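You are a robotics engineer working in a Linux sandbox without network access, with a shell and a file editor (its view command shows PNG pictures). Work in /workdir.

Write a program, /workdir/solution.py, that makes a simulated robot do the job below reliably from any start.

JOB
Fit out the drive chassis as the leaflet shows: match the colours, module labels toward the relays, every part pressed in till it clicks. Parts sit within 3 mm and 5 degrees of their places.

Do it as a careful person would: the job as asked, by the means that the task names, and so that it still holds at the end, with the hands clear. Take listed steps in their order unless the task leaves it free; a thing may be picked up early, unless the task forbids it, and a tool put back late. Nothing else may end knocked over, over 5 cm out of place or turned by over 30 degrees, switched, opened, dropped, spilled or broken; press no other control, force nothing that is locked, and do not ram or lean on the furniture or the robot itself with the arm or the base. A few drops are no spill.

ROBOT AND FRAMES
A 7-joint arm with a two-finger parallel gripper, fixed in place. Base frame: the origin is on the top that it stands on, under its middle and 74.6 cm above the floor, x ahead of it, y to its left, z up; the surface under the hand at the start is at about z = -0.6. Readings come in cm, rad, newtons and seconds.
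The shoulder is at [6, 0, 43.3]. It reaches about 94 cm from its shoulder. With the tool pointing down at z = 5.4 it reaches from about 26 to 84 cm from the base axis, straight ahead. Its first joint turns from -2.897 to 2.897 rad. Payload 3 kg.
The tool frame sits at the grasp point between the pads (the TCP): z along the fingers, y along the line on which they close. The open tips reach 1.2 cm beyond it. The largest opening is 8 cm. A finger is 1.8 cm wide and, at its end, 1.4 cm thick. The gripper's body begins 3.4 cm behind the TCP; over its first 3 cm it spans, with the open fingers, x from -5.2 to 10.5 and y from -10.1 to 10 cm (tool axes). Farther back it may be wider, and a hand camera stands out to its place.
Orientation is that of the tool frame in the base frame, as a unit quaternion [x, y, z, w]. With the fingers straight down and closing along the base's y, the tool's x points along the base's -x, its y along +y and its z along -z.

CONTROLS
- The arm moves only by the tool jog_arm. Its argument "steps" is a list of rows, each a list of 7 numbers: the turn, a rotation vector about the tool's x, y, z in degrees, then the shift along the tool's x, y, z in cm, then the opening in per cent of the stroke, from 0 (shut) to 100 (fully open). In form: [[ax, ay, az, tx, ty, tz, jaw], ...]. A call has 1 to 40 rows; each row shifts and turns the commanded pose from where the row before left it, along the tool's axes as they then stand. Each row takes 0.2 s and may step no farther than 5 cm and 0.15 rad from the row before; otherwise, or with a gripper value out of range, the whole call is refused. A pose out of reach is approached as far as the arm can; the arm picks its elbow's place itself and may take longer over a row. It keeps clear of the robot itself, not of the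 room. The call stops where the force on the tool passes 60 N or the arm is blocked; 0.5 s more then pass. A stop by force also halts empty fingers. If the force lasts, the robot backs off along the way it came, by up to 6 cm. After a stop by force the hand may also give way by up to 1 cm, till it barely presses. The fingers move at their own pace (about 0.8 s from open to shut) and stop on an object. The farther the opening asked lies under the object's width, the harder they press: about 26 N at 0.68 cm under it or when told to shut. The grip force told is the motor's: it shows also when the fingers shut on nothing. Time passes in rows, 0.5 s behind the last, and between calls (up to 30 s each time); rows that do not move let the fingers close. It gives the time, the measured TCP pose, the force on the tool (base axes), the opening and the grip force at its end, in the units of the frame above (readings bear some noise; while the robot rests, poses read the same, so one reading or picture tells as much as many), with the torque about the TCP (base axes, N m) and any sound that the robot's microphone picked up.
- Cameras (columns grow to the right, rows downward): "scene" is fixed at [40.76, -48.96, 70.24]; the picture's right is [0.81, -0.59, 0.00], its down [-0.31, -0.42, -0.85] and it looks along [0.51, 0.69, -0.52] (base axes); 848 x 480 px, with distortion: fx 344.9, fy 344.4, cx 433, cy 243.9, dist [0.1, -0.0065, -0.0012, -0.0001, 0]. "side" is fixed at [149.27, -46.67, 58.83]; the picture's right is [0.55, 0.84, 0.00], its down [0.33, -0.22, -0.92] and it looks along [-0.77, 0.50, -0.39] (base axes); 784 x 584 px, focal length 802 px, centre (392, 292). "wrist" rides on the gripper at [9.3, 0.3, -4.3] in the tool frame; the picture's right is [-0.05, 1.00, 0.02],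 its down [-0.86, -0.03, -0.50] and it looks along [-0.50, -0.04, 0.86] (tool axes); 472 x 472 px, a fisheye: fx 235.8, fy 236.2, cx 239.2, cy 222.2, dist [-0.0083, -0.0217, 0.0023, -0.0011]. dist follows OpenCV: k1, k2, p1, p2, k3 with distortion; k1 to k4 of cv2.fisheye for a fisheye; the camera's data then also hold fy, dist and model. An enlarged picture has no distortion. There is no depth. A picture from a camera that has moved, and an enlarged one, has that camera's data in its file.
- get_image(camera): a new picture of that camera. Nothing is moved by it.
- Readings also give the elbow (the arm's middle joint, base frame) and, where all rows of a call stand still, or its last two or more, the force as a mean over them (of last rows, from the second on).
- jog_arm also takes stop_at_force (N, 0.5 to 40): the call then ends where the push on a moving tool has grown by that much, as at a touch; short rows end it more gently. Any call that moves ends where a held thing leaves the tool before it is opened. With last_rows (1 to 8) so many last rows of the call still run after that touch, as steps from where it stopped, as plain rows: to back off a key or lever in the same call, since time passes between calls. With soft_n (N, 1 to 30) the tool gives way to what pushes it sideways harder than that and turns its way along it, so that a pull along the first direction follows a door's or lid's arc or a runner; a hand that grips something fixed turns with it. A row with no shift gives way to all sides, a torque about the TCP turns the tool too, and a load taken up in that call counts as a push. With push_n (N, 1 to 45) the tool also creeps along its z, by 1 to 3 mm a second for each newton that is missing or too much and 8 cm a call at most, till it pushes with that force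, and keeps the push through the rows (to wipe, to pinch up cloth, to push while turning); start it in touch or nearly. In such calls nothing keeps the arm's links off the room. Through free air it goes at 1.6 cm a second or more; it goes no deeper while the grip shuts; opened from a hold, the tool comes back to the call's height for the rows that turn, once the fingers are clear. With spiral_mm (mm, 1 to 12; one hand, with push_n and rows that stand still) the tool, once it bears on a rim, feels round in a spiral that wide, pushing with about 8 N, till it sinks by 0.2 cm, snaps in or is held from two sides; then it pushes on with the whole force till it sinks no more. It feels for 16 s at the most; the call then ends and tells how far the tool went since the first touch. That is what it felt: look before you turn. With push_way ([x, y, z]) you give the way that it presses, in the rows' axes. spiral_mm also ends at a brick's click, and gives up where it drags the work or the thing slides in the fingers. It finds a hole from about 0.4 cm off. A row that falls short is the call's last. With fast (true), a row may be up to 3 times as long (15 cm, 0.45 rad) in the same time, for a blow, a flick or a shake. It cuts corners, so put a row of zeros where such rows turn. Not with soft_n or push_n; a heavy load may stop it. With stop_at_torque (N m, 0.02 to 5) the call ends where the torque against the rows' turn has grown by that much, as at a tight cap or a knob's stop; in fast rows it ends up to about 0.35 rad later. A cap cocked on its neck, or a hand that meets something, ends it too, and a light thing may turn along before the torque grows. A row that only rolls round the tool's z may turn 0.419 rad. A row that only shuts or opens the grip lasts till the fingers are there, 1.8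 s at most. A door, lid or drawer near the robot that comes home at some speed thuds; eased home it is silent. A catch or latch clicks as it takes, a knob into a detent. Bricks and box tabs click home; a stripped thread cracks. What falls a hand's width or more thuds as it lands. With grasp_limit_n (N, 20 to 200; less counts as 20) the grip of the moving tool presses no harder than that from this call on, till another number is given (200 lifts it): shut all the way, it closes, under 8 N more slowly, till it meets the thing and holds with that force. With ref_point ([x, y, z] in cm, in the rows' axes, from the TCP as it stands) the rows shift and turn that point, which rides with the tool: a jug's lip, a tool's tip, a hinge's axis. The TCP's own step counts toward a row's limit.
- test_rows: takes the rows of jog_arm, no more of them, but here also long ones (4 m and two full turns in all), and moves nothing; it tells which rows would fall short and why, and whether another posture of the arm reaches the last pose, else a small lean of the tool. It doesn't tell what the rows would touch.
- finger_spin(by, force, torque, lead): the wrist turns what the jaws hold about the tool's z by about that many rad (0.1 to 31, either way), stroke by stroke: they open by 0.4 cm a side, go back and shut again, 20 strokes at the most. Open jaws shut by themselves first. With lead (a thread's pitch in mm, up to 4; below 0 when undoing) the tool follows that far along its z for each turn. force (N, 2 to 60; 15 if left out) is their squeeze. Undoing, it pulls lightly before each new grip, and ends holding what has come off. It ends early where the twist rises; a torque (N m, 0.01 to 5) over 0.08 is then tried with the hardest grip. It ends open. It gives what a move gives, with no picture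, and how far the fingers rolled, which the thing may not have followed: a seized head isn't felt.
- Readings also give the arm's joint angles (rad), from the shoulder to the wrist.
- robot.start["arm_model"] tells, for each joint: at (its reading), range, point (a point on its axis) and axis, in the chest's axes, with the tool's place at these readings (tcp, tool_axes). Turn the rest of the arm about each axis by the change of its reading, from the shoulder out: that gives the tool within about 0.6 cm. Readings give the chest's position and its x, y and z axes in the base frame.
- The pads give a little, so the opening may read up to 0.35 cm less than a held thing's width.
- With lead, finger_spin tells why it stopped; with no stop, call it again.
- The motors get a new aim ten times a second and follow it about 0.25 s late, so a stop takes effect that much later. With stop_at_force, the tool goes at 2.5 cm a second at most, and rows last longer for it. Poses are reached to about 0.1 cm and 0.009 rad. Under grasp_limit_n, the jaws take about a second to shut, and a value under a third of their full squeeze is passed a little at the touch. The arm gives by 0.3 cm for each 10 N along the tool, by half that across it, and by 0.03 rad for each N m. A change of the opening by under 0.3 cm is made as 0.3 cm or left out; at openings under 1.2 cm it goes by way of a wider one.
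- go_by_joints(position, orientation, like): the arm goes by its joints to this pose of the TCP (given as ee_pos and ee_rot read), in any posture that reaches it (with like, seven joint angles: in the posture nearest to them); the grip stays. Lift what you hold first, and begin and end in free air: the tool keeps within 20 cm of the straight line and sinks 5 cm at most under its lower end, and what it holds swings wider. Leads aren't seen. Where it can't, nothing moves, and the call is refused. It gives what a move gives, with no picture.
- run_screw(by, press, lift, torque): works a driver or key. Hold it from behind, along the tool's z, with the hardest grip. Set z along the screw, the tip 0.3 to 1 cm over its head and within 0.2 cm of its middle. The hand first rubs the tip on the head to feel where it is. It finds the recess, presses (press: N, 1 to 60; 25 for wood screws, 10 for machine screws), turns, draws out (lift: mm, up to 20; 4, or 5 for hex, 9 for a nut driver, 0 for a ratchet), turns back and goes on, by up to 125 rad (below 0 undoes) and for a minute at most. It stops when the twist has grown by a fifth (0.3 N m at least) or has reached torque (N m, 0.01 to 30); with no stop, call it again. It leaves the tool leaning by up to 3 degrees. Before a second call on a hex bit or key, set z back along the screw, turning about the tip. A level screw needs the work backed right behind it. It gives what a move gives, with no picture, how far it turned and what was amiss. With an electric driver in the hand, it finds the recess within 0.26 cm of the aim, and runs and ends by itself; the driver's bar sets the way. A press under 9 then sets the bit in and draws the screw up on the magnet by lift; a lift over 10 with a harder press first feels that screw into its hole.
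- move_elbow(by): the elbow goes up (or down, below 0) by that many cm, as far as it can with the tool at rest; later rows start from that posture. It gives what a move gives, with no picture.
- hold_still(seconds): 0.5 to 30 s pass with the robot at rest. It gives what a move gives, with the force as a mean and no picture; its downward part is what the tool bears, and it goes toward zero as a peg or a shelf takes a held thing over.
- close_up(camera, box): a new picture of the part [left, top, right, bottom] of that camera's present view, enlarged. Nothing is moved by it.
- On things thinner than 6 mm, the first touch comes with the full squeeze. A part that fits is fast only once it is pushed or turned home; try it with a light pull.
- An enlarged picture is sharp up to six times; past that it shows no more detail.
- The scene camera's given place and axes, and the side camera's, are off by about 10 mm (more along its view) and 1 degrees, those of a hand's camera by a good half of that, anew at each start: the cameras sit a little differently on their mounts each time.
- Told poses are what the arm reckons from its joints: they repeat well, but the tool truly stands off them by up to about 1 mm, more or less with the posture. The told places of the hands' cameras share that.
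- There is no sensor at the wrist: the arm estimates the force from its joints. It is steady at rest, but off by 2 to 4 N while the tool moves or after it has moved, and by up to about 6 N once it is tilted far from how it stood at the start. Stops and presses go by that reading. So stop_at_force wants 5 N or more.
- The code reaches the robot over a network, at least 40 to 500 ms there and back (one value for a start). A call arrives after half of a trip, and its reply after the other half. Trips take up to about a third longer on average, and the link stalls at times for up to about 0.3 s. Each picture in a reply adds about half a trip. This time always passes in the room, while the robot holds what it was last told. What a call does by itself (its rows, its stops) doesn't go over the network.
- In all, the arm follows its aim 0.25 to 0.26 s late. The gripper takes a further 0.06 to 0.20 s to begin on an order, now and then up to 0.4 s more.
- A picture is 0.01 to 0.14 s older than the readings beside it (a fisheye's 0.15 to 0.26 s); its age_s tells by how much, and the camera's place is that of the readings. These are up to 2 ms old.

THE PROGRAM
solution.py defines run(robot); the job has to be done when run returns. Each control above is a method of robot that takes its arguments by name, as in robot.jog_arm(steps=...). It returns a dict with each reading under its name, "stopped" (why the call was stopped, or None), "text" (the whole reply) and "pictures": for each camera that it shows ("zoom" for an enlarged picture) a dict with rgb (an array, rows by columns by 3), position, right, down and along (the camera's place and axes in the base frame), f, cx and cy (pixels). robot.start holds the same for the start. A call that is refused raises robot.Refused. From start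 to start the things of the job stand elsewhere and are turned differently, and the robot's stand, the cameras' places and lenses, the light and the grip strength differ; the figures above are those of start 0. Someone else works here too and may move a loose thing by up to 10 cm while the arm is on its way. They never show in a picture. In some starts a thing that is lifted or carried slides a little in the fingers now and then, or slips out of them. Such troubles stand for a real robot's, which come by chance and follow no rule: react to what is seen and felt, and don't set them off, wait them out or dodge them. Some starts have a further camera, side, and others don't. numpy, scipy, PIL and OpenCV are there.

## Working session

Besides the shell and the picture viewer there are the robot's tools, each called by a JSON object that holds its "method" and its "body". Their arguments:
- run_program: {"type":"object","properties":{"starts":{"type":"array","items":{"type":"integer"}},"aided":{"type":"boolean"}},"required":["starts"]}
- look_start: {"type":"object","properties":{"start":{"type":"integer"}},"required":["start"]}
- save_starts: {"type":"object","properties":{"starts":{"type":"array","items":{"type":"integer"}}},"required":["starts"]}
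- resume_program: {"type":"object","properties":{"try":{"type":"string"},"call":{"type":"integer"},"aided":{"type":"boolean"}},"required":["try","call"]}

Start 0 reads:
clock: 0.0
ee_pos: [28.26, 44.37, 28.72]
ee_rot: [-0.001, 1.0, 0.0, 0.0]
force: [0.0, 0.0, 0.0]
moment: [0.0, 0.0, 0.0]
grip_width: 8.02
finger_force: 0.1
joint angles: [1.101, 0.07, 0.003, 2.398, -0.002, 0.674, 1.105]
elbow: [10.69, 9.31, 74.3]
chest position: [-0.01, 0.01, 43.3]
chest axes: [[1.0, 0.0003, 0.0], [-0.0003, 1.0, 0.0], [0.0, 0.0, 1.0]]
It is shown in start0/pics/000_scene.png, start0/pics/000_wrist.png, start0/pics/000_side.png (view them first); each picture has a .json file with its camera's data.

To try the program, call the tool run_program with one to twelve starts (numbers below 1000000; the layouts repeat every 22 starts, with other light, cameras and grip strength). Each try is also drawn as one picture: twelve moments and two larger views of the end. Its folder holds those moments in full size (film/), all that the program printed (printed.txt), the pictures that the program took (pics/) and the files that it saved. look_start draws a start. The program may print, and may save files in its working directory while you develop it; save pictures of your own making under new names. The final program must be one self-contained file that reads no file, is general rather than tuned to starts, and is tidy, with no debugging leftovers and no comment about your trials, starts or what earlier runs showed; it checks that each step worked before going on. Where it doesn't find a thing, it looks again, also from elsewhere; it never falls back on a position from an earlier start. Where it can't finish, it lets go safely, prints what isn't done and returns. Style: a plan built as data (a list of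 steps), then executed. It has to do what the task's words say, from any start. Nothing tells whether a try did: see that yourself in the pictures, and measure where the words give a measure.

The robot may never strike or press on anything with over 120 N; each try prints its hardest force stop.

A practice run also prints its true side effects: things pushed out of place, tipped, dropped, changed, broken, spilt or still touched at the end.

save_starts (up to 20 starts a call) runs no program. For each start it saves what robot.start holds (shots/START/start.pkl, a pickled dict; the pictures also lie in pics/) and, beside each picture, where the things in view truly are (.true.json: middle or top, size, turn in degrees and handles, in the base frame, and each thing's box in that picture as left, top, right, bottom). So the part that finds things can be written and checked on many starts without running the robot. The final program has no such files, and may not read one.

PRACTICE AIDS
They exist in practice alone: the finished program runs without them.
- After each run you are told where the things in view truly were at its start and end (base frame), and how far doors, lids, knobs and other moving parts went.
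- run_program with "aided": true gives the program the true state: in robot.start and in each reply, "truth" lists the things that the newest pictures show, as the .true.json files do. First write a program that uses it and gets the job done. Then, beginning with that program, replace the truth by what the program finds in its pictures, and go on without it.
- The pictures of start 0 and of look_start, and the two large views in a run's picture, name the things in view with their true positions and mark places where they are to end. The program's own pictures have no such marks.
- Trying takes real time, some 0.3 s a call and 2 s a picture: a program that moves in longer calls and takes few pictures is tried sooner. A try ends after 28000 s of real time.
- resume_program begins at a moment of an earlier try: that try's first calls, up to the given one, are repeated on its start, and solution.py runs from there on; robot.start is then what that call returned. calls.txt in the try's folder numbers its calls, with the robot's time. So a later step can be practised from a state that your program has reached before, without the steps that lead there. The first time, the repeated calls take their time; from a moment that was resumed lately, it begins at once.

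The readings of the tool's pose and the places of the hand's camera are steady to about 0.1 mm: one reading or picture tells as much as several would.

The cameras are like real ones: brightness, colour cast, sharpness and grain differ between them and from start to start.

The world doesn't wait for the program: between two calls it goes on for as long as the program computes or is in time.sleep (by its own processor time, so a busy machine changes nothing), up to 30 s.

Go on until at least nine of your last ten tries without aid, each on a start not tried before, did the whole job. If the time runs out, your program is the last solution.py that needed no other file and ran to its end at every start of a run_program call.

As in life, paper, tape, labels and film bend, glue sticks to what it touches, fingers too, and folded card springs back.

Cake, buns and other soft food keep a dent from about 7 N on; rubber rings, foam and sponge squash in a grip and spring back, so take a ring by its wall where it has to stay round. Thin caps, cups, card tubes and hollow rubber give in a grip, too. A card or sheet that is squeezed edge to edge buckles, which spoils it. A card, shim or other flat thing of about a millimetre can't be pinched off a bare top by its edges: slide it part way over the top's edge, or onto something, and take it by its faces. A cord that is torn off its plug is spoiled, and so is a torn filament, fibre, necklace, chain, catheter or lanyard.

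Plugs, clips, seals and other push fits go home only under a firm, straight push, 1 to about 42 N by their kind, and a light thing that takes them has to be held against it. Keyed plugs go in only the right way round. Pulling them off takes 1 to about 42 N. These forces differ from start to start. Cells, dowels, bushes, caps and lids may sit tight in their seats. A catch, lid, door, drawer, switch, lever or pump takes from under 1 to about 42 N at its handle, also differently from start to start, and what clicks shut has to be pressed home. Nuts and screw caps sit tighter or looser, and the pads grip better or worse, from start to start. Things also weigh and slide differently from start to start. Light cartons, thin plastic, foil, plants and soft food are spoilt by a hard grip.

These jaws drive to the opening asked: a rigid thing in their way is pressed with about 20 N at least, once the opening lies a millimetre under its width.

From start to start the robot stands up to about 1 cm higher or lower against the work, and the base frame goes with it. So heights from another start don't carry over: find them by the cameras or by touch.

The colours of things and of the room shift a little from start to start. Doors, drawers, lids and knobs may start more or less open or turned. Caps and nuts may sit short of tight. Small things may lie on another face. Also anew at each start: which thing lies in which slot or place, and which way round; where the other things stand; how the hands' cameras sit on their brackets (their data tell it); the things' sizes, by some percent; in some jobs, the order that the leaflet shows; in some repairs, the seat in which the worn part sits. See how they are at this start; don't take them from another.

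```bash
cd /workdir && ls -laR . | head -50 && cat start0/pics/*.json && nproc && free -g && python3 -c "import cv2, scipy, numpy; print(cv2.__version__, scipy.__version__, numpy.__version__)"
```

```text
.:
total 16
drwxr-xr-x  4 agent agent 4096 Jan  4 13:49 .
drwxr-xr-x 22 root  root  4096 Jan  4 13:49 ..
drwxr-xr-x  2 agent agent 4096 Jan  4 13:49 pics
drwxr-xr-x  3 agent agent 4096 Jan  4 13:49 start0

./pics:
total 8
drwxr-xr-x 2 agent agent 4096 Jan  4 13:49 .
drwxr-xr-x 4 agent agent 4096 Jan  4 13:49 ..

./start0:
total 12
drwxr-xr-x 3 agent agent 4096 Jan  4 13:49 .
drwxr-xr-x 4 agent agent 4096 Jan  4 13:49 ..
drwxr-xr-x 2 agent agent 4096 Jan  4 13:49 pics

./start0/pics:
total 1608
drwxr-xr-x 2 agent agent   4096 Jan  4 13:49 .
drwxr-xr-x 3 agent agent   4096 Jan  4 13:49 ..
-rw-r--r-- 1 agent agent    271 Jan  1  1970 000_scene.json
-rw-r--r-- 1 agent agent 628304 Jan  1  1970 000_scene.png
-rw-r--r-- 1 agent agent    195 Jan  1  1970 000_side.json
-rw-r--r-- 1 agent agent 641764 Jan  1  1970 000_side.png
-rw-r--r-- 1 agent agent    275 Jan  1  1970 000_wrist.json
-rw-r--r-- 1 agent agent 348648 Jan  1  1970 000_wrist.png
{"position": [40.76, -48.96, 70.24], "right": [0.8054, -0.5928, 0.0], "down": [-0.3088, -0.4195, -0.8536], "along": [0.506, 0.6875, -0.5209], "f": 344.9, "cx": 433.0, "cy": 243.9, "fy": 344.4, "dist": [0.1, -0.0065, -0.0012, -0.0001, 0], "model": "radial", "age_s": 0.07}{"position": [149.27, -46.67, 58.83], "right": [0.5486, 0.8361, 0.0], "down": [0.3278, -0.2151, -0.9199], "along": [-0.7691, 0.5047, -0.3921], "f": 802.3, "cx": 392.0, "cy": 292.0, "age_s": 0.07}{"position": [18.98, 44.69, 33.04], "right": [0.0441, 0.9988, -0.0238], "down": [0.8641, -0.0261, 0.5027], "along": [0.5014, -0.0428, -0.8642], "f": 235.8, "cx": 239.2, "cy": 222.2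, "fy": 236.2, "dist": [-0.0083, -0.0217, 0.0023, -0.0011], "model": "fisheye", "age_s": 0.201}2
               total        used        free      shared  buff/cache   available
Mem:               3           0           3           0           0           3
Swap:              0           0           0
4.12.0 1.16.1 2.3.5
```

View /workdir/start0/pics/000_scene.png

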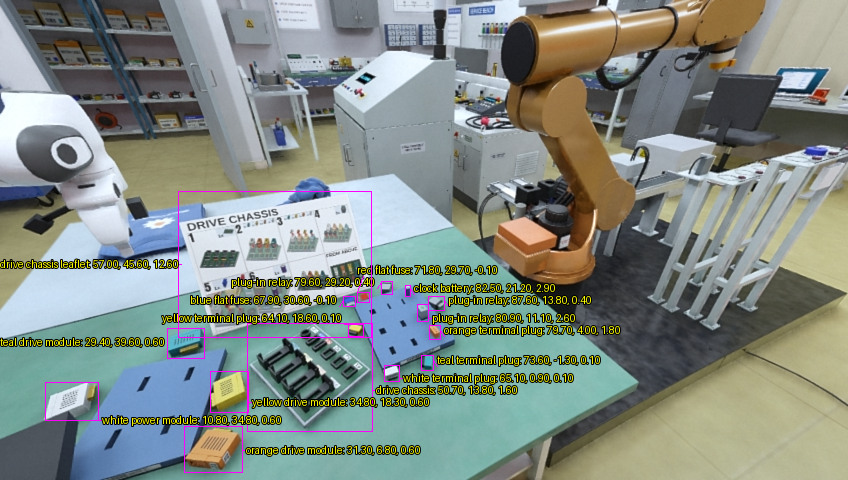

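View /workdir/start0/pics/000_wrist.png

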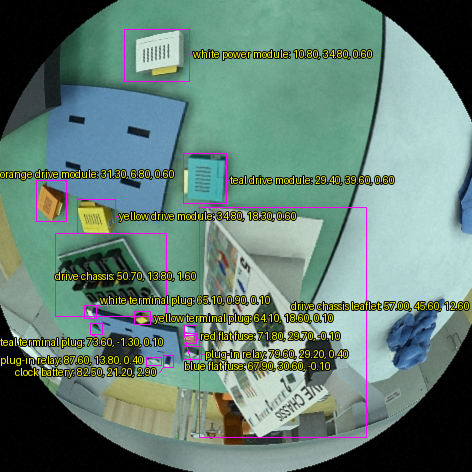

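View /workdir/start0/pics/000_side.png

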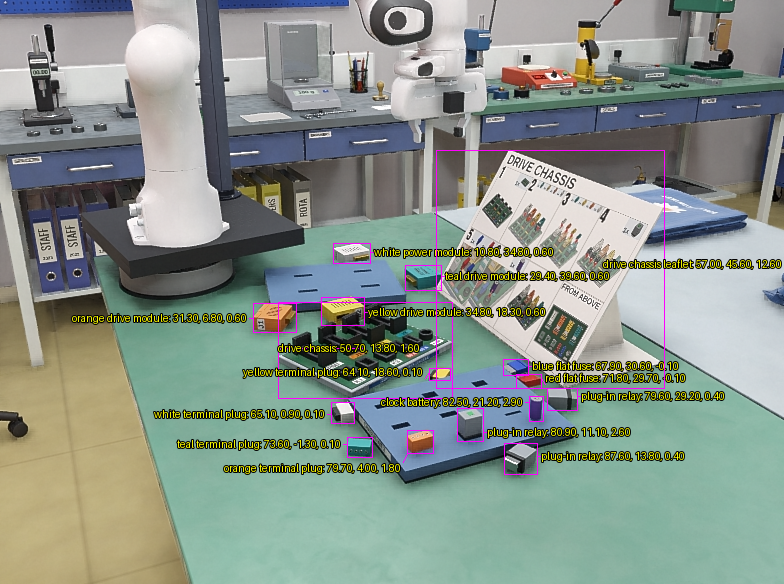

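{"method": "save_starts", "body": {"starts": [0,1,2,3,4,5,6,7,8,9,10,11,12,13,14,15,16,17,18,19]}}

```text
shots/0: start.pkl, pics/000_scene.true.json, pics/000_wrist.true.json, pics/000_side.true.json
shots/1: start.pkl, pics/000_scene.true.json, pics/000_wrist.true.json, pics/000_side.true.json
shots/2: start.pkl, pics/000_scene.true.json, pics/000_wrist.true.json, pics/000_side.true.json
shots/3: start.pkl, pics/000_scene.true.json, pics/000_wrist.true.json, pics/000_side.true.json
shots/4: start.pkl, pics/000_scene.true.json, pics/000_wrist.true.json, pics/000_side.true.json
shots/5: start.pkl, pics/000_scene.true.json, pics/000_wrist.true.json, pics/000_side.true.json
shots/6: start.pkl, pics/000_scene.true.json, pics/000_wrist.true.json, pics/000_side.true.json
shots/7: start.pkl, pics/000_scene.true.json, pics/000_wrist.true.json, pics/000_side.true.json
shots/8: start.pkl, pics/000_scene.true.json, pics/000_wrist.true.json, pics/000_side.true.json
shots/9: start.pkl, pics/000_scene.true.json, pics/000_wrist.true.json, pics/000_side.true.json
shots/10: start.pkl, pics/000_scene.true.json, pics/000_wrist.true.json, pics/000_side.true.json
shots/11: start.pkl, pics/000_scene.true.json, pics/000_wrist.true.json, pics/000_side.true.json
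shots/12: start.pkl, pics/000_scene.true.json, pics/000_wrist.true.json, pics/000_side.true.json
shots/13: start.pkl, pics/000_scene.true.json, pics/000_wrist.true.json, pics/000_side.true.json
shots/14: start.pkl, pics/000_scene.true.json, pics/000_wrist.true.json, pics/000_side.true.json
shots/15: start.pkl, pics/000_scene.true.json, pics/000_wrist.true.json, pics/000_side.true.json
shots/16: start.pkl, pics/000_scene.true.json, pics/000_wrist.true.json, pics/000_side.true.json
shots/17: start.pkl, pics/000_scene.true.json, pics/000_wrist.true.json, pics/000_side.true.json
shots/18: start.pkl, pics/000_scene.true.json, pics/000_wrist.true.json, pics/000_side.true.json
shots/19: start.pkl, pics/000_scene.true.json, pics/000_wrist.true.json, pics/000_side.true.json
```

```bash
cd /workdir && ls -R shots | head -30 && cat shots/0/pics/*side*.true.json
```

```text
shots:
0
1
10
11
12
13
14
15
16
17
18
19
2
3
4
5
6
7
8
9

shots/0:
pics
start.pkl

shots/0/pics:
000_scene.json
000_scene.png
000_scene.true.json
{"time_s": 0.0, "things": [{"name": "drive chassis", "centre": [50.7, 13.8, 1.6], "size": [23.2, 17.0, 4.4], "yaw": 103.0, "tilt": 0, "foot_top_z": [-0.6, 3.8], "box": [278, 302, 452, 398]}, {"name": "white power module", "centre": [10.8, 34.8, 0.6], "size": [2.5, 6.2, 6.0], "yaw": -11.0, "tilt": 90, "foot_top_z": [-0.6, 1.9], "box": [333, 243, 370, 263]}, {"name": "orange drive module", "centre": [31.3, 6.8, 0.6], "size": [2.5, 6.2, 6.0], "yaw": 40.0, "tilt": 90, "foot_top_z": [-0.6, 1.9], "box": [253, 303, 296, 332]}, {"name": "yellow drive module", "centre": [34.8, 18.3, 0.6], "size": [2.5, 6.2, 6.0], "yaw": 165.0, "tilt": 90, "foot_top_z": [-0.6, 1.9], "box": [321, 297, 364, 325]}, {"name": "teal drive module", "centre": [29.4, 39.6, 0.6], "size": [2.5, 6.2, 6.0],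 "yaw": -118.0, "tilt": 90, "foot_top_z": [-0.6, 1.9], "box": [405, 265, 441, 290]}, {"name": "white terminal plug", "centre": [65.1, 0.9, 0.1], "size": [1.5, 3.1, 2.6], "yaw": -105.0, "tilt": 90, "foot_top_z": [-0.6, 0.9], "box": [331, 402, 354, 423]}, {"name": "orange terminal plug", "centre": [79.7, 4.0, 1.8], "size": [1.5, 3.1, 2.6], "yaw": -7.0, "tilt": 0, "foot_top_z": [0.5, 3.1], "box": [407, 430, 433, 453]}, {"name": "yellow terminal plug", "centre": [64.1, 18.6, 0.1], "size": [1.5, 3.1, 2.6], "yaw": -146.0, "tilt": 90, "foot_top_z": [-0.6, 0.9], "box": [429, 368, 450, 380]}, {"name": "teal terminal plug", "centre": [73.6, -1.3, 0.1], "size": [1.5, 3.1, 2.6], "yaw": 140.0, "tilt": 90, "foot_top_z": [-0.6, 0.9], "box": [347, 437, 372, 457]}, {"name": "plug-in relay", "centre": [87.6, 13.8, 0.4], "size": [2.1, 2.7, 4.1], "yaw": 105.0, "tilt": 91, "foot_top_z": [-0.7, 1.5], "box": [504, 443, 537, 474]}, {"name": "plug-in relay", "centre": [80.9, 11.1, 2.6], "size": [2.1, 2.7, 4.1], "yaw": 171.0, "tilt": 0, "foot_top_z": [0.5, 4.6], "box": [457, 408, 483, 441]}, {"name": "plug-in relay", "centre": [79.6, 29.2, 0.4], "size": [2.1, 2.7, 4.1], "yaw": -130.0, "tilt": 91, "foot_top_z": [-0.7, 1.5], "box": [547, 388, 577, 410]}, {"name": "red flat fuse", "centre": [71.8, 29.7, -0.1], "size": [1.2, 2.9, 3.1], "yaw": 170.0, "tilt": 85, "foot_top_z": [-0.9, 0.6], "box": [516, 374, 541, 388]}, {"name": "blue flat fuse", "centre": [67.9, 30.6, -0.1], "size": [1.2, 2.9, 3.1], "yaw": -97.0, "tilt": 85, "foot_top_z": [-0.9, 0.6], "box": [503, 359, 528, 375]}, {"name": "clock battery", "centre": [82.5, 21.2, 2.9], "size": [1.6, 1.6, 3.2], "yaw": -165.0, "tilt": 0, "foot_top_z": [1.3, 4.6], "box": [529, 396, 543, 421]}, {"name": "drive chassis leaflet", "centre": [57.0, 45.6, 12.6],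 "size": [42.0, 19.3, 26.5], "yaw": -9.0, "tilt": 0, "foot_top_z": [-0.6, 25.9], "box": [436, 150, 664, 388]}]}
```

```bash
cd /workdir && python3 -c "
import pickle, json
s=pickle.load(open('shots/0/start.pkl','rb'))
for k,v in s.items():
    if k=='pictures':
        for c,p in v.items(): print(c,{a:(b.shape if a=='rgb' else b) for a,b in p.items()})
    else: print(k,repr(v))
for i in range(20):
    T={}
    for c in ['scene','side','wrist']:
        d=json.load(open(f'shots/{i}/pics/000_{c}.true.json'))
        for t in d['things']:
            T[(t['name'],tuple(t['centre']))]=t
    s=pickle.load(open(f'shots/{i}/start.pkl','rb'))
    print('---',i,s['ee_pos'],s['ee_rot'], [ (c,p['position']) for c,p in s['pictures'].items()])
    if i<6:
      for t in T.values(): print('  ',{k:v for k,v in t.items() if k!='box'}.values())
"
```

```text
stopped None
text 'clock: 0.0\nee_pos: [28.26, 44.37, 28.72]\nee_rot: [-0.001, 1.0, 0.0, 0.0]\nforce: [0.0, 0.0, 0.0]\nmoment: [0.0, 0.0, 0.0]\ngrip_width: 8.02\nfinger_force: 0.1\njoint angles: [1.101, 0.07, 0.003, 2.398, -0.002, 0.674, 1.105]\nelbow: [10.69, 9.31, 74.3]\nchest position: [-0.01, 0.01, 43.3]\nchest axes: [[1.0, 0.0003, 0.0], [-0.0003, 1.0, 0.0], [0.0, 0.0, 1.0]]'
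clock 0.0
ee_pos [28.26, 44.37, 28.72]
ee_rot [-0.001, 1.0, 0.0, 0.0]
force [0.0, 0.0, 0.0]
moment [0.0, 0.0, 0.0]
grip_width 8.02
finger_force 0.1
joint angles [1.101, 0.07, 0.003, 2.398, -0.002, 0.674, 1.105]
elbow [10.69, 9.31, 74.3]
chest position [-0.01, 0.01, 43.3]
chest axes [[1.0, 0.0003, 0.0], [-0.0003, 1.0, 0.0], [0.0, 0.0, 1.0]]
scene {'position': array([ 40.76, -48.96,  70.24]), 'right': array([ 0.8054, -0.5928,  0.    ]), 'down': array([-0.3088, -0.4195, -0.8536]), 'along': array([ 0.506 ,  0.6875, -0.5209]), 'f': 344.9, 'cx': 433.0, 'cy': 243.9, 'fy': 344.4, 'dist': array([ 0.1   , -0.0065, -0.0012, -0.0001,  0.    ]), 'model': 'radial', 'age_s': 0.07, 'rgb': (480, 848, 3)}
wrist {'position': array([18.98, 44.69, 33.04]), 'right': array([ 0.0441,  0.9988, -0.0238]), 'down': array([ 0.8641, -0.0261,  0.5027]), 'along': array([ 0.5014, -0.0428, -0.8642]), 'f': 235.8, 'cx': 239.2, 'cy': 222.2, 'fy': 236.2, 'dist': array([-0.0083, -0.0217,  0.0023, -0.0011]), 'model': 'fisheye', 'age_s': 0.201, 'rgb': (472, 472, 3)}
side {'position': array([149.27, -46.67,  58.83]), 'right': array([0.5486, 0.8361, 0.    ]), 'down': array([ 0.3278, -0.2151, -0.9199]), 'along': array([-0.7691,  0.5047, -0.3921]), 'f': 802.3, 'cx': 392.0, 'cy': 292.0, 'age_s': 0.07, 'rgb': (584, 784, 3)}
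arm_model {'at': [1.10113, 0.06929, 0.00436, 2.39843, -0.00105, 0.6737, 1.10392], 'range': [[-2.86234, 2.86234], [-1.72788, 1.72788], [-2.86234, 2.86234], [0.10472, 3.03687], [-2.86234, 2.86234], [-0.57596, 3.12414], [-3.64774, 2.07694]], 'point': [[6.0, 0.0, 0.0], [6.0, 0.0, 0.0], [6.99, 1.95, 31.53], [10.68, 9.31, 30.96], [24.32, 36.48, 6.1], [24.32, 36.48, 6.1], [28.27, 44.35, -4.6]], 'axis': [[0.0, 0.0, 1.0], [-0.8917, 0.4527, 0.0], [0.0314, 0.0618, 0.9976], [-0.8936, 0.4488, 0.0003], [0.2798, 0.5578, -0.7814], [-0.894, 0.4481, -0.0003], [0.0004, 0.0, -1.0]], 'slides': [False, False, False, False, False, False, False], 'tcp': [28.28, 44.35, -14.6], 'tool_axes': [[-1.0, -0.0022, -0.0004], [-0.0022, 1.0, 0.0], [0.0004, 0.0, -1.0]]}
--- 0 [28.26, 44.37, 28.72] [-0.001, 1.0, 0.0, 0.0] [('scene', array([ 40.76, -48.96,  70.24])), ('wrist', array([18.98, 44.69, 33.04])), ('side', array([149.27, -46.67,  58.83]))]
   dict_values(['drive chassis', [50.7, 13.8, 1.6], [23.2, 17.0, 4.4], 103.0, 0, [-0.6, 3.8]])
   dict_values(['white power module', [10.8, 34.8, 0.6], [2.5, 6.2, 6.0], -11.0, 90, [-0.6, 1.9]])
   dict_values(['orange drive module', [31.3, 6.8, 0.6], [2.5, 6.2, 6.0], 40.0, 90, [-0.6, 1.9]])
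   dict_values(['yellow drive module', [34.8, 18.3, 0.6], [2.5, 6.2, 6.0], 165.0, 90, [-0.6, 1.9]])
   dict_values(['teal drive module', [29.4, 39.6, 0.6], [2.5, 6.2, 6.0], -118.0, 90, [-0.6, 1.9]])
   dict_values(['white terminal plug', [65.1, 0.9, 0.1], [1.5, 3.1, 2.6], -105.0, 90, [-0.6, 0.9]])
   dict_values(['orange terminal plug', [79.7, 4.0, 1.8], [1.5, 3.1, 2.6], -7.0, 0, [0.5, 3.1]])
   dict_values(['yellow terminal plug', [64.1, 18.6, 0.1], [1.5, 3.1, 2.6], -146.0, 90, [-0.6, 0.9]])
   dict_values(['teal terminal plug', [73.6, -1.3, 0.1], [1.5, 3.1, 2.6], 140.0, 90, [-0.6, 0.9]])
   dict_values(['plug-in relay', [87.6, 13.8, 0.4], [2.1, 2.7, 4.1], 105.0, 91, [-0.7, 1.5]])
   dict_values(['plug-in relay', [80.9, 11.1, 2.6], [2.1, 2.7, 4.1], 171.0, 0, [0.5, 4.6]])
   dict_values(['plug-in relay', [79.6, 29.2, 0.4], [2.1, 2.7, 4.1], -130.0, 91, [-0.7, 1.5]])
   dict_values(['red flat fuse', [71.8, 29.7, -0.1], [1.2, 2.9, 3.1], 170.0, 85, [-0.9, 0.6]])
   dict_values(['blue flat fuse', [67.9, 30.6, -0.1], [1.2, 2.9, 3.1], -97.0, 85, [-0.9, 0.6]])
   dict_values(['clock battery', [82.5, 21.2, 2.9], [1.6, 1.6, 3.2], -165.0, 0, [1.3, 4.6]])
   dict_values(['drive chassis leaflet', [57.0, 45.6, 12.6], [42.0, 19.3, 26.5], -9.0, 0, [-0.6, 25.9]])
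--- 1 [46.96, 12.14, 29.5] [-0.001, 1.0, 0.0, 0.0] [('scene', array([22.55, 64.15, 55.26])), ('wrist', array([38.34, 11.95, 33.72])), ('side', array([ 57.09, 112.56,  36.47]))]
   dict_values(['drive chassis', [56.5, 22.2, 1.7], [22.9, 16.8, 4.4], 154.0, 0, [-0.5, 3.9]])
   dict_values(['white power module', [44.0, -13.1, 0.7], [2.5, 6.1, 5.9], 133.0, 90, [-0.5, 2.0]])
   dict_values(['orange drive module', [70.2, 4.9, 2.4], [2.5, 6.1, 5.9], -80.0, 0, [-0.5, 5.4]])
   dict_values(['yellow drive module', [67.0, -11.2, 3.5], [2.5, 6.1, 5.9], 101.0, 0, [0.5, 6.5]])
   dict_values(['teal drive module', [42.6, -4.1, 0.7], [2.5, 6.1, 5.9], 119.0, 90, [-0.5, 2.0]])
   dict_values(['white terminal plug', [63.0, 52.1, 0.2], [1.5, 3.1, 2.6], -141.0, 90, [-0.5, 1.0]])
   dict_values(['orange terminal plug', [55.4, 54.0, 1.9], [1.5, 3.1, 2.6], 99.0, 0, [0.6, 3.2]])
   dict_values(['yellow terminal plug', [49.8, 46.8, 1.9], [1.5, 3.1, 2.6], -77.0, 0, [0.6, 3.2]])
   dict_values(['teal terminal plug', [65.2, 45.0, 0.2], [1.5, 3.1, 2.6], 129.0, 90, [-0.5, 1.0]])
   dict_values(['plug-in relay', [51.1, 41.2, 2.6], [2.1, 2.7, 4.0], -77.0, 0, [0.6, 4.6]])
   dict_values(['plug-in relay', [48.4, 52.4, 2.6], [2.1, 2.7, 4.0], -77.0, 0, [0.6, 4.6]])
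   dict_values(['plug-in relay', [37.7, 32.7, 0.5], [2.1, 2.7, 4.0], 178.0, 91, [-0.6, 1.6]])
   dict_values(['red flat fuse', [33.2, 55.6, -0.1], [1.1, 2.9, 3.1], -63.0, 85, [-0.7, 0.6]])
   dict_values(['blue flat fuse', [42.1, 44.0, 2.0], [1.1, 2.9, 3.1], -77.0, 0, [0.4, 3.5]])
   dict_values(['clock battery', [38.0, 53.1, 3.0], [1.6, 1.6, 3.2], -34.0, 0, [1.4, 4.6]])
   dict_values(['drive chassis leaflet', [25.5, 16.3, 12.7], [42.0, 19.3, 26.5], 105.0, 0, [-0.5, 26.0]])
--- 2 [15.14, 0.26, 49.75] [0.009, 0.941, 0.0, -0.337] [('scene', array([22.2 , 64.71, 55.02])), ('wrist', array([11.29,  0.32, 58.21])), ('side', array([ 11.45, 124.63,  48.22]))]
   dict_values(['drive chassis', [36.3, 42.3, 1.7], [23.9, 17.5, 4.6], 46.0, 0, [-0.6, 4.0]])
   dict_values(['white power module', [56.7, 4.5, 0.7], [2.6, 6.4, 6.2], 143.0, 90, [-0.6, 2.0]])
   dict_values(['orange drive module', [63.5, 37.3, 0.7], [2.6, 6.4, 6.2], -155.0, 90, [-0.6, 2.0]])
   dict_values(['yellow drive module', [68.5, 15.7, 0.7], [2.6, 6.4, 6.2], -10.0, 90, [-0.6, 2.0]])
   dict_values(['teal drive module', [33.6, 19.2, 0.7], [2.6, 6.4, 6.2], 23.0, 90, [-0.6, 2.0]])
   dict_values(['white terminal plug', [37.1, 69.8, 0.2], [1.6, 3.2, 2.7], -64.0, 90, [-0.6, 1.0]])
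   dict_values(['orange terminal plug', [32.0, 70.1, 0.2], [1.6, 3.2, 2.7], 38.0, 90, [-0.6, 1.0]])
   dict_values(['yellow terminal plug', [19.4, 62.8, 2.0], [1.6, 3.2, 2.7], 39.0, 0, [0.6, 3.3]])
   dict_values(['teal terminal plug', [28.4, 74.0, 0.2], [1.6, 3.2, 2.7], 129.0, 90, [-0.6, 1.0]])
   dict_values(['plug-in relay', [24.0, 66.5, 2.7], [2.2, 2.8, 4.2], -140.0, 0, [0.6, 4.8]])
   dict_values(['plug-in relay', [14.8, 59.0, 2.7], [2.2, 2.8, 4.2], 39.0, 0, [0.6, 4.8]])
   dict_values(['plug-in relay', [13.5, 47.8, 0.5], [2.2, 2.8, 4.2], -78.0, 91, [-0.6, 1.6]])
   dict_values(['red flat fuse', [3.1, 61.9, -0.1], [1.2, 3.0, 3.2], -50.0, 85, [-0.8, 0.7]])
   dict_values(['blue flat fuse', [25.6, 56.9, 2.0], [1.2, 3.0, 3.2], 39.0, 0, [0.4, 3.6]])
   dict_values(['clock battery', [17.6, 51.3, 3.1], [1.7, 1.7, 3.3], -146.0, 0, [1.4, 4.8]])
--- 3 [15.15, 0.24, 49.71] [0.008, 0.941, 0.0, -0.337] [('scene', array([39.26, 64.19, 70.1 ])), ('wrist', array([11.07,  0.42, 58.71])), ('side', array([  1.04, 130.7 ,  51.61]))]
   dict_values(['drive chassis', [34.3, 43.7, 1.3], [22.7, 16.6, 4.4], 133.0, 0, [-0.8, 3.5]])
   dict_values(['white power module', [50.5, 28.0, 3.1], [2.5, 6.1, 5.9], 137.0, 0, [0.2, 6.1]])
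   dict_values(['orange drive module', [48.4, 14.0, 3.1], [2.5, 6.1, 5.9], 137.0, 0, [0.2, 6.1]])
   dict_values(['yellow drive module', [55.2, 40.9, 0.4], [2.5, 6.1, 5.9], -41.0, 90, [-0.8, 1.6]])
   dict_values(['teal drive module', [42.6, 19.4, 3.1], [2.5, 6.1, 5.9], 137.0, 0, [0.2, 6.1]])
   dict_values(['white terminal plug', [33.9, 61.4, -0.1], [1.5, 3.0, 2.6], 42.0, 90, [-0.8, 0.7]])
   dict_values(['orange terminal plug', [29.1, 65.0, -0.1], [1.5, 3.0, 2.6], -53.0, 90, [-0.8, 0.7]])
   dict_values(['yellow terminal plug', [16.7, 59.8, 1.6], [1.5, 3.0, 2.6], 131.0, 0, [0.3, 2.9]])
   dict_values(['teal terminal plug', [25.8, 60.6, 1.6], [1.5, 3.0, 2.6], -47.0, 0, [0.3, 2.9]])
   dict_values(['plug-in relay', [20.6, 55.7, 2.3], [2.1, 2.6, 4.0], -47.0, 0, [0.3, 4.3]])
   dict_values(['plug-in relay', [6.8, 66.5, 0.2], [2.1, 2.6, 4.0], 21.0, 91, [-0.9, 1.3]])
   dict_values(['plug-in relay', [13.0, 41.9, 0.2], [2.1, 2.6, 4.0], 156.0, 91, [-0.9, 1.3]])
   dict_values(['red flat fuse', [9.6, 43.4, -0.4], [1.1, 2.8, 3.0], -70.0, 85, [-1.0, 0.3]])
   dict_values(['blue flat fuse', [-1.4, 58.0, -0.4], [1.1, 2.8, 3.0], 55.0, 85, [-1.0, 0.3]])
   dict_values(['clock battery', [8.4, 59.6, 2.7], [1.6, 1.6, 3.2], 54.0, 0, [1.1, 4.2]])
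--- 4 [33.86, 28.95, 28.3] [0.002, 1.0, 0.001, 0.001] [('scene', array([ 22.12, -63.71,  54.26])), ('wrist', array([24.6 , 28.38, 32.86])), ('side', array([ 74.87, 110.16,  44.63]))]
   dict_values(['drive chassis', [52.6, 19.7, 1.3], [23.0, 16.9, 4.4], 111.0, 0, [-0.9, 3.5]])
   dict_values(['white power module', [46.3, -19.7, 0.3], [2.5, 6.1, 6.0], -112.0, 90, [-0.9, 1.5]])
   dict_values(['orange drive module', [60.7, -16.7, 0.3], [2.5, 6.1, 6.0], -116.0, 90, [-0.9, 1.5]])
   dict_values(['yellow drive module', [69.7, 3.6, 0.3], [2.5, 6.1, 6.0], -121.0, 90, [-0.9, 1.5]])
   dict_values(['teal drive module', [39.5, 5.0, 0.9], [2.5, 6.1, 6.0], 118.0, 103, [-0.9, 2.8]])
   dict_values(['white terminal plug', [54.9, 36.4, -0.2], [1.5, 3.1, 2.6], -92.0, 90, [-0.9, 0.6]])
   dict_values(['orange terminal plug', [60.6, 49.4, -0.2], [1.5, 3.1, 2.6], -122.0, 90, [-0.9, 0.6]])
   dict_values(['yellow terminal plug', [49.0, 32.9, -0.2], [1.5, 3.1, 2.6], 4.0, 90, [-0.9, 0.6]])
   dict_values(['teal terminal plug', [58.8, 44.5, -0.2], [1.5, 3.1, 2.6], -166.0, 90, [-0.9, 0.6]])
   dict_values(['plug-in relay', [46.9, 40.4, 2.2], [2.1, 2.7, 4.0], -79.0, 0, [0.2, 4.2]])
   dict_values(['plug-in relay', [40.4, 56.8, 0.1], [2.1, 2.7, 4.0], -148.0, 91, [-1.0, 1.2]])
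   dict_values(['plug-in relay', [38.3, 32.6, 0.1], [2.1, 2.7, 4.0], 177.0, 91, [-1.0, 1.2]])
   dict_values(['red flat fuse', [28.7, 51.0, -0.5], [1.2, 2.9, 3.1], 30.0, 85, [-1.2, 0.2]])
   dict_values(['blue flat fuse', [31.1, 40.1, -0.5], [1.2, 2.9, 3.1], -74.0, 85, [-1.2, 0.2]])
   dict_values(['clock battery', [38.6, 51.2, 2.6], [1.6, 1.6, 3.2], 118.0, 0, [1.0, 4.2]])
   dict_values(['drive chassis leaflet', [22.9, 15.5, 12.3], [42.0, 19.3, 26.5], 101.0, 0, [-0.9, 25.6]])
--- 5 [48.44, -0.38, 26.82] [0.0, 1.0, 0.0, 0.0] [('scene', array([22.3 , 64.12, 71.25])), ('wrist', array([40.09, -0.3 , 30.99])), ('side', array([ 82.8 , 103.31,  45.99]))]
   dict_values(['drive chassis', [57.1, 26.4, 1.7], [23.8, 17.5, 4.6], 22.0, 0, [-0.6, 4.0]])
   dict_values(['white power module', [37.5, -12.5, 0.7], [2.6, 6.4, 6.2], 15.0, 90, [-0.6, 2.0]])
   dict_values(['orange drive module', [73.7, 8.3, 0.7], [2.6, 6.4, 6.2], 92.0, 90, [-0.6, 2.0]])
   dict_values(['yellow drive module', [63.8, -4.1, 3.6], [2.6, 6.4, 6.2], 102.0, 0, [0.5, 6.6]])
   dict_values(['teal drive module', [49.9, -17.2, 0.7], [2.6, 6.4, 6.2], -143.0, 90, [-0.6, 2.0]])
   dict_values(['white terminal plug', [60.0, 59.8, 0.2], [1.6, 3.2, 2.7], -136.0, 90, [-0.6, 1.0]])
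   dict_values(['orange terminal plug', [63.5, 52.2, 0.2], [1.6, 3.2, 2.7], 71.0, 90, [-0.6, 1.0]])
   dict_values(['yellow terminal plug', [48.7, 47.4, 1.9], [1.6, 3.2, 2.7], -78.0, 0, [0.6, 3.3]])
   dict_values(['teal terminal plug', [67.5, 47.6, 0.7], [1.6, 3.2, 2.7], 49.0, 180, [-0.6, 2.1]])
   dict_values(['plug-in relay', [49.9, 41.5, 2.7], [2.2, 2.8, 4.2], -73.0, 0, [0.6, 4.7]])
   dict_values(['plug-in relay', [47.6, 53.2, 2.7], [2.2, 2.8, 4.2], -78.0, 0, [0.6, 4.7]])
   dict_values(['plug-in relay', [41.7, 39.8, 2.7], [2.2, 2.8, 4.2], -78.0, 0, [0.6, 4.7]])
   dict_values(['red flat fuse', [30.0, 45.2, -0.1], [1.2, 3.0, 3.2], 172.0, 85, [-0.8, 0.6]])
   dict_values(['blue flat fuse', [40.7, 44.7, 2.0], [1.2, 3.0, 3.2], -78.0, 0, [0.4, 3.6]])
   dict_values(['clock battery', [39.7, 50.7, 3.0], [1.7, 1.7, 3.3], 23.0, 0, [1.4, 4.7]])
   dict_values(['chassis module board', [56.9, -1.3, 0.4], [19.9, 25.8, 2.0], 102.0, 0, [-0.6, 1.4]])
--- 6 [43.36, 35.4, 32.19] [0.0, 1.0, 0.0, 0.0] [('scene', array([ 5.95, 50.1 , 55.76])), ('wrist', array([34.43, 36.03, 36.5 ])), ('side', array([ 32.73, 158.13,  40.18]))]
--- 7 [43.56, 21.42, 33.35] [0.0, 1.0, 0.0, 0.0] [('scene', array([ 5.78, 64.44, 71.21])), ('wrist', array([34.92, 21.83, 37.51])), ('side', array([ 28.88, 127.39,  50.19]))]
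--- 8 [48.66, -25.77, 28.0] [0.0, 1.0, 0.0, 0.0] [('scene', array([22.16, 63.96, 70.6 ])), ('wrist', array([ 40.07, -26.08,  32.37])), ('side', array([171.31,  77.87,  51.1 ]))]
--- 9 [42.57, 29.62, 23.78] [0.0, 1.0, 0.0, 0.0] [('scene', array([ 5.76, 50.21, 54.81])), ('wrist', array([33.95, 29.39, 28.02])), ('side', array([  0.19, 132.89,  38.93]))]
--- 10 [48.36, 3.47, 27.19] [0.0, 1.0, 0.0, 0.0] [('scene', array([22.41, 49.14, 55.73])), ('wrist', array([39.09,  2.97, 31.79])), ('side', array([91.98, 92.71, 34.93]))]
--- 11 [48.11, 3.67, 30.69] [-0.001, 1.0, 0.0, 0.0] [('scene', array([ 4.97, 49.43, 70.29])), ('wrist', array([38.82,  3.36, 35.14])), ('side', array([ 28.74, 157.97,  64.68]))]
--- 12 [-4.07, 48.43, 29.14] [0.001, 1.0, 0.003, -0.002] [('scene', array([21.69, 64.51, 70.97])), ('wrist', array([-13.26,  48.36,  33.63])), ('side', array([ 51.19, 137.22,  34.42]))]
--- 13 [52.81, 0.52, 32.74] [0.0, 1.0, 0.0, 0.0] [('scene', array([40.54, 49.2 , 55.08])), ('wrist', array([44.31,  0.4 , 37.17])), ('side', array([101.28,  83.15,  33.3 ]))]
--- 14 [26.79, 44.75, 31.53] [0.0, 1.0, -0.001, 0.0] [('scene', array([40.49, 64.29, 55.09])), ('wrist', array([17.58, 45.28, 36.28])), ('side', array([ 74.03, 117.02,  41.31]))]
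--- 15 [52.82, 9.82, 28.7] [0.001, 1.0, 0.0, 0.0] [('scene', array([39.56, 49.22, 55.85])), ('wrist', array([43.68,  9.9 , 33.1 ])), ('side', array([87.03, 98.59, 53.66]))]
--- 16 [5.39, 52.86, 28.16] [-0.002, 1.0, 0.001, 0.0] [('scene', array([22.18, 64.49, 69.72])), ('wrist', array([-2.73, 53.36, 31.83])), ('side', array([ 26.95, 165.36,  51.05]))]
--- 17 [47.01, 12.28, 33.7] [0.0, 1.0, 0.0, 0.001] [('scene', array([ 39.24, -48.92,  55.93])), ('wrist', array([38.26, 12.75, 37.93])), ('side', array([ 23.  , 128.19,  36.32]))]
--- 18 [4.94, 45.19, 24.8] [0.0, 1.0, 0.0, 0.0] [('scene', array([ 39.63, -49.01,  71.49])), ('wrist', array([-4.24, 45.21, 29.28])), ('side', array([161.59,  12.44,  54.81]))]
--- 19 [33.19, 31.95, 27.79] [0.0, 1.0, 0.0, 0.0] [('scene', array([  4.79, -49.08,  70.99])), ('wrist', array([24.38, 32.42, 32.41])), ('side', array([ 53.65, 113.41,  46.31]))]
```

{"method": "look_start", "body": {"start": 1}}

```text
clock: 0.0
ee_pos: [46.96, 12.14, 29.5]
ee_rot: [-0.001, 1.0, 0.0, 0.0]
force: [0.0, 0.0, 0.0]
moment: [0.0, 0.0, 0.0]
grip_width: 8.0
finger_force: 0.1
joint angles: [0.241, -0.131, 0.047, 2.62, 0.01, 0.653, 0.278]
elbow: [9.82, 1.3, 75.7]
chest position: [0.0, -0.0, 43.31]
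chest axes: [[1.0, -0.0001, 0.0], [0.0001, 1.0, 0.0], [0.0, 0.0, 1.0]]
pictures: runs/002_start1/pics/000_scene.png, runs/002_start1/pics/000_wrist.png, runs/002_start1/pics/000_side.png
```

View /workdir/runs/002_start1/pics/000_scene.png

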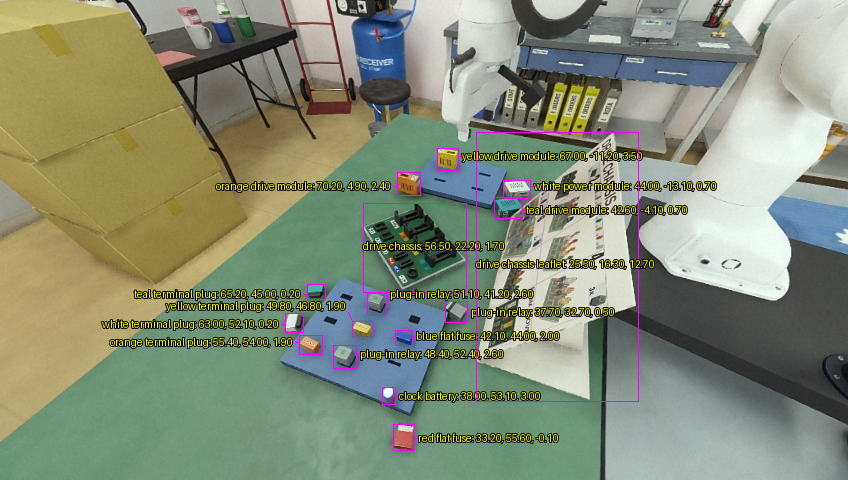

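View /workdir/runs/002_start1/pics/000_side.png

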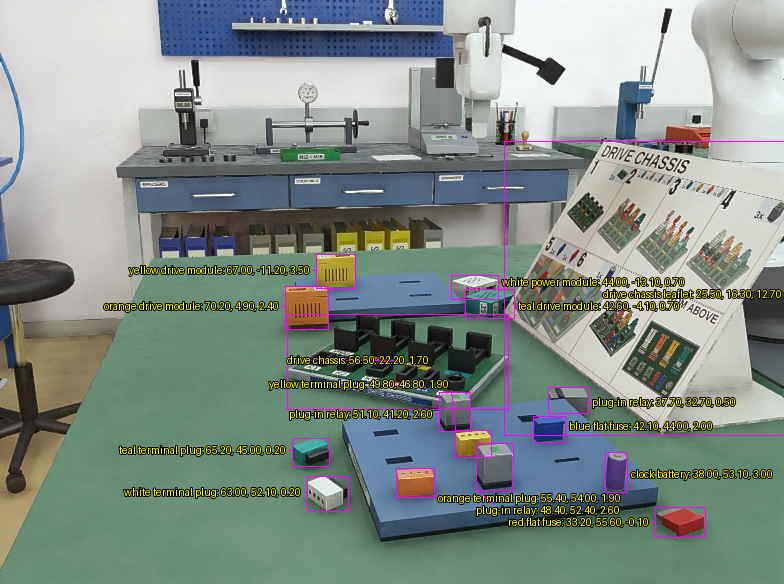

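{"method": "save_starts", "body": {"starts": [20,21,22,23]}}

```text
shots/20: start.pkl, pics/000_scene.true.json, pics/000_wrist.true.json, pics/000_side.true.json
shots/21: start.pkl, pics/000_scene.true.json, pics/000_wrist.true.json, pics/000_side.true.json
shots/22: start.pkl, pics/000_scene.true.json, pics/000_wrist.true.json, pics/000_side.true.json
shots/23: start.pkl, pics/000_scene.true.json, pics/000_wrist.true.json, pics/000_side.true.json
```

```bash
cd /workdir && mkdir -p dev && cat > dev/mont.py <<'EOF'
import sys, cv2, numpy as np
def montage(files, out, cols=3, w=640, labels=None):
    ims=[]
    for k,f in enumerate(files):
        im=cv2.imread(f) if isinstance(f,str) else f
        h=int(im.shape[0]*w/im.shape[1])
        im=cv2.resize(im,(w,h),interpolation=cv2.INTER_AREA if w<im.shape[1] else cv2.INTER_CUBIC)
        lab=labels[k] if labels else (f[-32:] if isinstance(f,str) else str(k))
        cv2.putText(im,lab,(4,14),cv2.FONT_HERSHEY_SIMPLEX,0.45,(0,0,0),3); cv2.putText(im,lab,(4,14),cv2.FONT_HERSHEY_SIMPLEX,0.45,(0,255,255),1)
        ims.append(im)
    H=max(i.shape[0] for i in ims)
    rows=(len(ims)+cols-1)//cols
    M=np.zeros((rows*H,cols*w,3),np.uint8)
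    for k,im in enumerate(ims):
        M[(k//cols)*H:(k//cols)*H+im.shape[0],(k%cols)*w:(k%cols+1)*w]=im
    cv2.imwrite(out,M)
if __name__=='__main__':
    montage(sys.argv[4:],sys.argv[1],int(sys.argv[2]),int(sys.argv[3]))
EOF
python3 dev/mont.py pics/m1.png 3 660 $(for i in 2 3 4 5 6 7 8 9 10; do echo shots/$i/pics/000_side.png; done)
python3 dev/mont.py pics/m2.png 3 660 $(for i in 11 12 13 14 15 16 17 18 19 20 21 22; do echo shots/$i/pics/000_scene.png; done)
cat > solution.py <<'EOF'
def run(robot):
    for cam, box in [("side",[436,140,670,390]),("side",[440,145,560,265]),("side",[545,165,665,285]),("side",[440,220,560,340]),("side",[515,265,635,385]),("side",[275,280,455,410]),("side",[325,350,465,470]),("side",[445,350,585,480]),("side",[245,230,385,340]),("wrist",[50,210,190,340]),("wrist",[115,15,195,95]),("wrist",[165,140,245,220])]:
        r = robot.close_up(camera=cam, box=box)
        print(r["text"], {k:(v if k!='rgb' else v.shape) for k,v in r["pictures"]["zoom"].items()})
    print(robot.start.get("truth"))
    print([m for m in dir(robot) if not m.startswith('_')])
EOF
```

```text
(no output)
```

{"method": "run_program", "body": {"starts": [0], "aided": true}}

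```text
start 0: the program ran to its end; ended at 6 s after 12 calls; force stops 0; side effects: none; picture: runs/004_start0/film.png
truly, at the start (base frame, cm): drive chassis middle [50.7, 13.8, 1.6], turned 103.0 degrees; white power module middle [10.8, 34.8, 0.6], turned -11.0 degrees; orange drive module middle [31.3, 6.8, 0.6], turned 40.0 degrees; yellow drive module middle [34.8, 18.3, 0.6], turned 165.0 degrees; teal drive module middle [29.4, 39.6, 0.6], turned -118.0 degrees; white terminal plug middle [65.1, 0.9, 0.1], turned -105.0 degrees; orange terminal plug middle [79.7, 4.0, 1.8], turned -7.0 degrees; yellow terminal plug middle [64.1, 18.6, 0.1], turned -146.0 degrees; teal terminal plug middle [73.6, -1.3, 0.1], turned 140.0 degrees; plug-in relay middle [87.6, 13.8, 0.4], turned 105.0 degrees; plug-in relay middle [80.9, 11.1, 2.6], turned 171.0 degrees; plug-in relay middle [79.6, 29.2, 0.4], turned -130.0 degrees; red flat fuse middle [71.8, 29.7, -0.1], turned 170.0 degrees; blue flat fuse middle [67.9, 30.6, -0.1], turned -97.0 degrees; clock battery middle [82.5, 21.2, 2.9], turned -165.0 degrees; drive chassis leaflet middle [57.0, 45.6, 12.6], turned -9.0 degrees
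truly, at the end (base frame, cm): drive chassis middle [50.7, 13.8, 1.6], turned 103.0 degrees; white power module middle [10.8, 34.8, 0.6], turned -11.0 degrees; orange drive module middle [31.3, 6.8, 0.6], turned 40.0 degrees; yellow drive module middle [34.8, 18.3, 0.6], turned 165.0 degrees; teal drive module middle [29.4, 39.6, 0.6], turned -118.0 degrees; white terminal plug middle [65.1, 0.9, 0.1], turned -105.0 degrees; orange terminal plug middle [79.7, 4.0, 1.8], turned -7.0 degrees; yellow terminal plug middle [64.1, 18.6, 0.1], turned -146.0 degrees; teal terminal plug middle [73.6, -1.3, 0.1], turned 140.0 degrees; plug-in relay middle [87.6, 13.8, 0.4], turned 105.0 degrees; plug-in relay middle [80.9, 11.1, 2.6], turned 171.0 degrees; plug-in relay middle [79.6, 29.2, 0.4], turned -130.0 degrees; red flat fuse middle [71.8, 29.7, -0.1], turned 170.0 degrees; blue flat fuse middle [67.9, 30.6, -0.1], turned -97.0 degrees; clock battery middle [82.5, 21.2, 2.9], turned -165.0 degrees; drive chassis leaflet middle [57.0, 45.6, 12.6], turned -9.0 degrees
 f, cx and cy of its own {'position': array([18.99, 44.69, 33.04]), 'right': array([ 0.0444,  0.9988, -0.0238]), 'down': array([ 0.8641, -0.0264,  0.5027]), 'along': array([ 0.5014, -0.043 , -0.8641]), 'f': 1282.5, 'cx': 438.1, 'cy': 484.0, 'age_s': 0.207, 'rgb': (472, 472, 3)}
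[{'name': 'drive chassis', 'centre': [50.7, 13.8, 1.6], 'size': [23.2, 17.0, 4.4], 'yaw': 103.0, 'tilt': 0, 'foot_top_z': [-0.6, 3.8]}, {'name': 'white power module', 'centre': [10.8, 34.8, 0.6], 'size': [2.5, 6.2, 6.0], 'yaw': -11.0, 'tilt': 90, 'foot_top_z': [-0.6, 1.9]}, {'name': 'orange drive module', 'centre': [31.3, 6.8, 0.6], 'size': [2.5, 6.2, 6.0], 'yaw': 40.0, 'tilt': 90, 'foot_top_z': [-0.6, 1.9]}, {'name': 'yellow drive module', 'centre': [34.8, 18.3, 0.6], 'size': [2.5, 6.2, 6.0], 'yaw': 165.0, 'tilt': 90, 'foot_top_z': [-0.6, 1.9]}, {'name': 'teal drive module', 'centre': [29.4, 39.6, 0.6], 'size': [2.5, 6.2, 6.0], 'yaw': -118.0, 'tilt': 90, 'foot_top_z': [-0.6, 1.9]}, {'name': 'white terminal plug', 'centre': [65.1, 0.9, 0.1], 'size': [1.5, 3.1, 2.6], 'yaw': -105.0, 'tilt': 90, 'foot_top_z': [-0.6, 0.9]}, {'name': 'orange terminal plug', 'centre': [79.7, 4.0, 1.8], 'size': [1.5, 3.1, 2.6], 'yaw': -7.0, 'tilt': 0, 'foot_top_z': [0.5, 3.1]}, {'name': 'yellow terminal plug', 'centre': [64.1, 18.6, 0.1], 'size': [1.5, 3.1, 2.6], 'yaw': -146.0, 'tilt': 90, 'foot_top_z': [-0.6, 0.9]}, {'name': 'teal terminal plug', 'centre': [73.6, -1.3, 0.1], 'size': [1.5, 3.1, 2.6], 'yaw': 140.0, 'tilt': 90, 'foot_top_z': [-0.6, 0.9]}, {'name': 'plug-in relay', 'centre': [87.6, 13.8, 0.4], 'size': [2.1, 2.7, 4.1], 'yaw': 105.0, 'tilt': 91, 'foot_top_z': [-0.7, 1.5]}, {'name': 'plug-in relay', 'centre': [80.9, 11.1, 2.6], 'size': [2.1, 2.7, 4.1], 'yaw': 171.0, 'tilt': 0, 'foot_top_z': [0.5, 4.6]}, {'name': 'plug-in relay', 'centre': [79.6, 29.2, 0.4], 'size': [2.1, 2.7, 4.1], 'yaw': -130.0, 'tilt': 91, 'foot_top_z': [-0.7, 1.5]}, {'name': 'red flat fuse', 'centre': [71.8, 29.7, -0.1], 'size': [1.2, 2.9, 3.1], 'yaw': 170.0, 'tilt': 85, 'foot_top_z': [-0.9, 0.6]}, {'name': 'blue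 flat fuse', 'centre': [67.9, 30.6, -0.1], 'size': [1.2, 2.9, 3.1], 'yaw': -97.0, 'tilt': 85, 'foot_top_z': [-0.9, 0.6]}, {'name': 'clock battery', 'centre': [82.5, 21.2, 2.9], 'size': [1.6, 1.6, 3.2], 'yaw': -165.0, 'tilt': 0, 'foot_top_z': [1.3, 4.6]}, {'name': 'drive chassis leaflet', 'centre': [57.0, 45.6, 12.6], 'size': [42.0, 19.3, 26.5], 'yaw': -9.0, 'tilt': 0, 'foot_top_z': [-0.6, 25.9]}]
['Refused', 'start']
```

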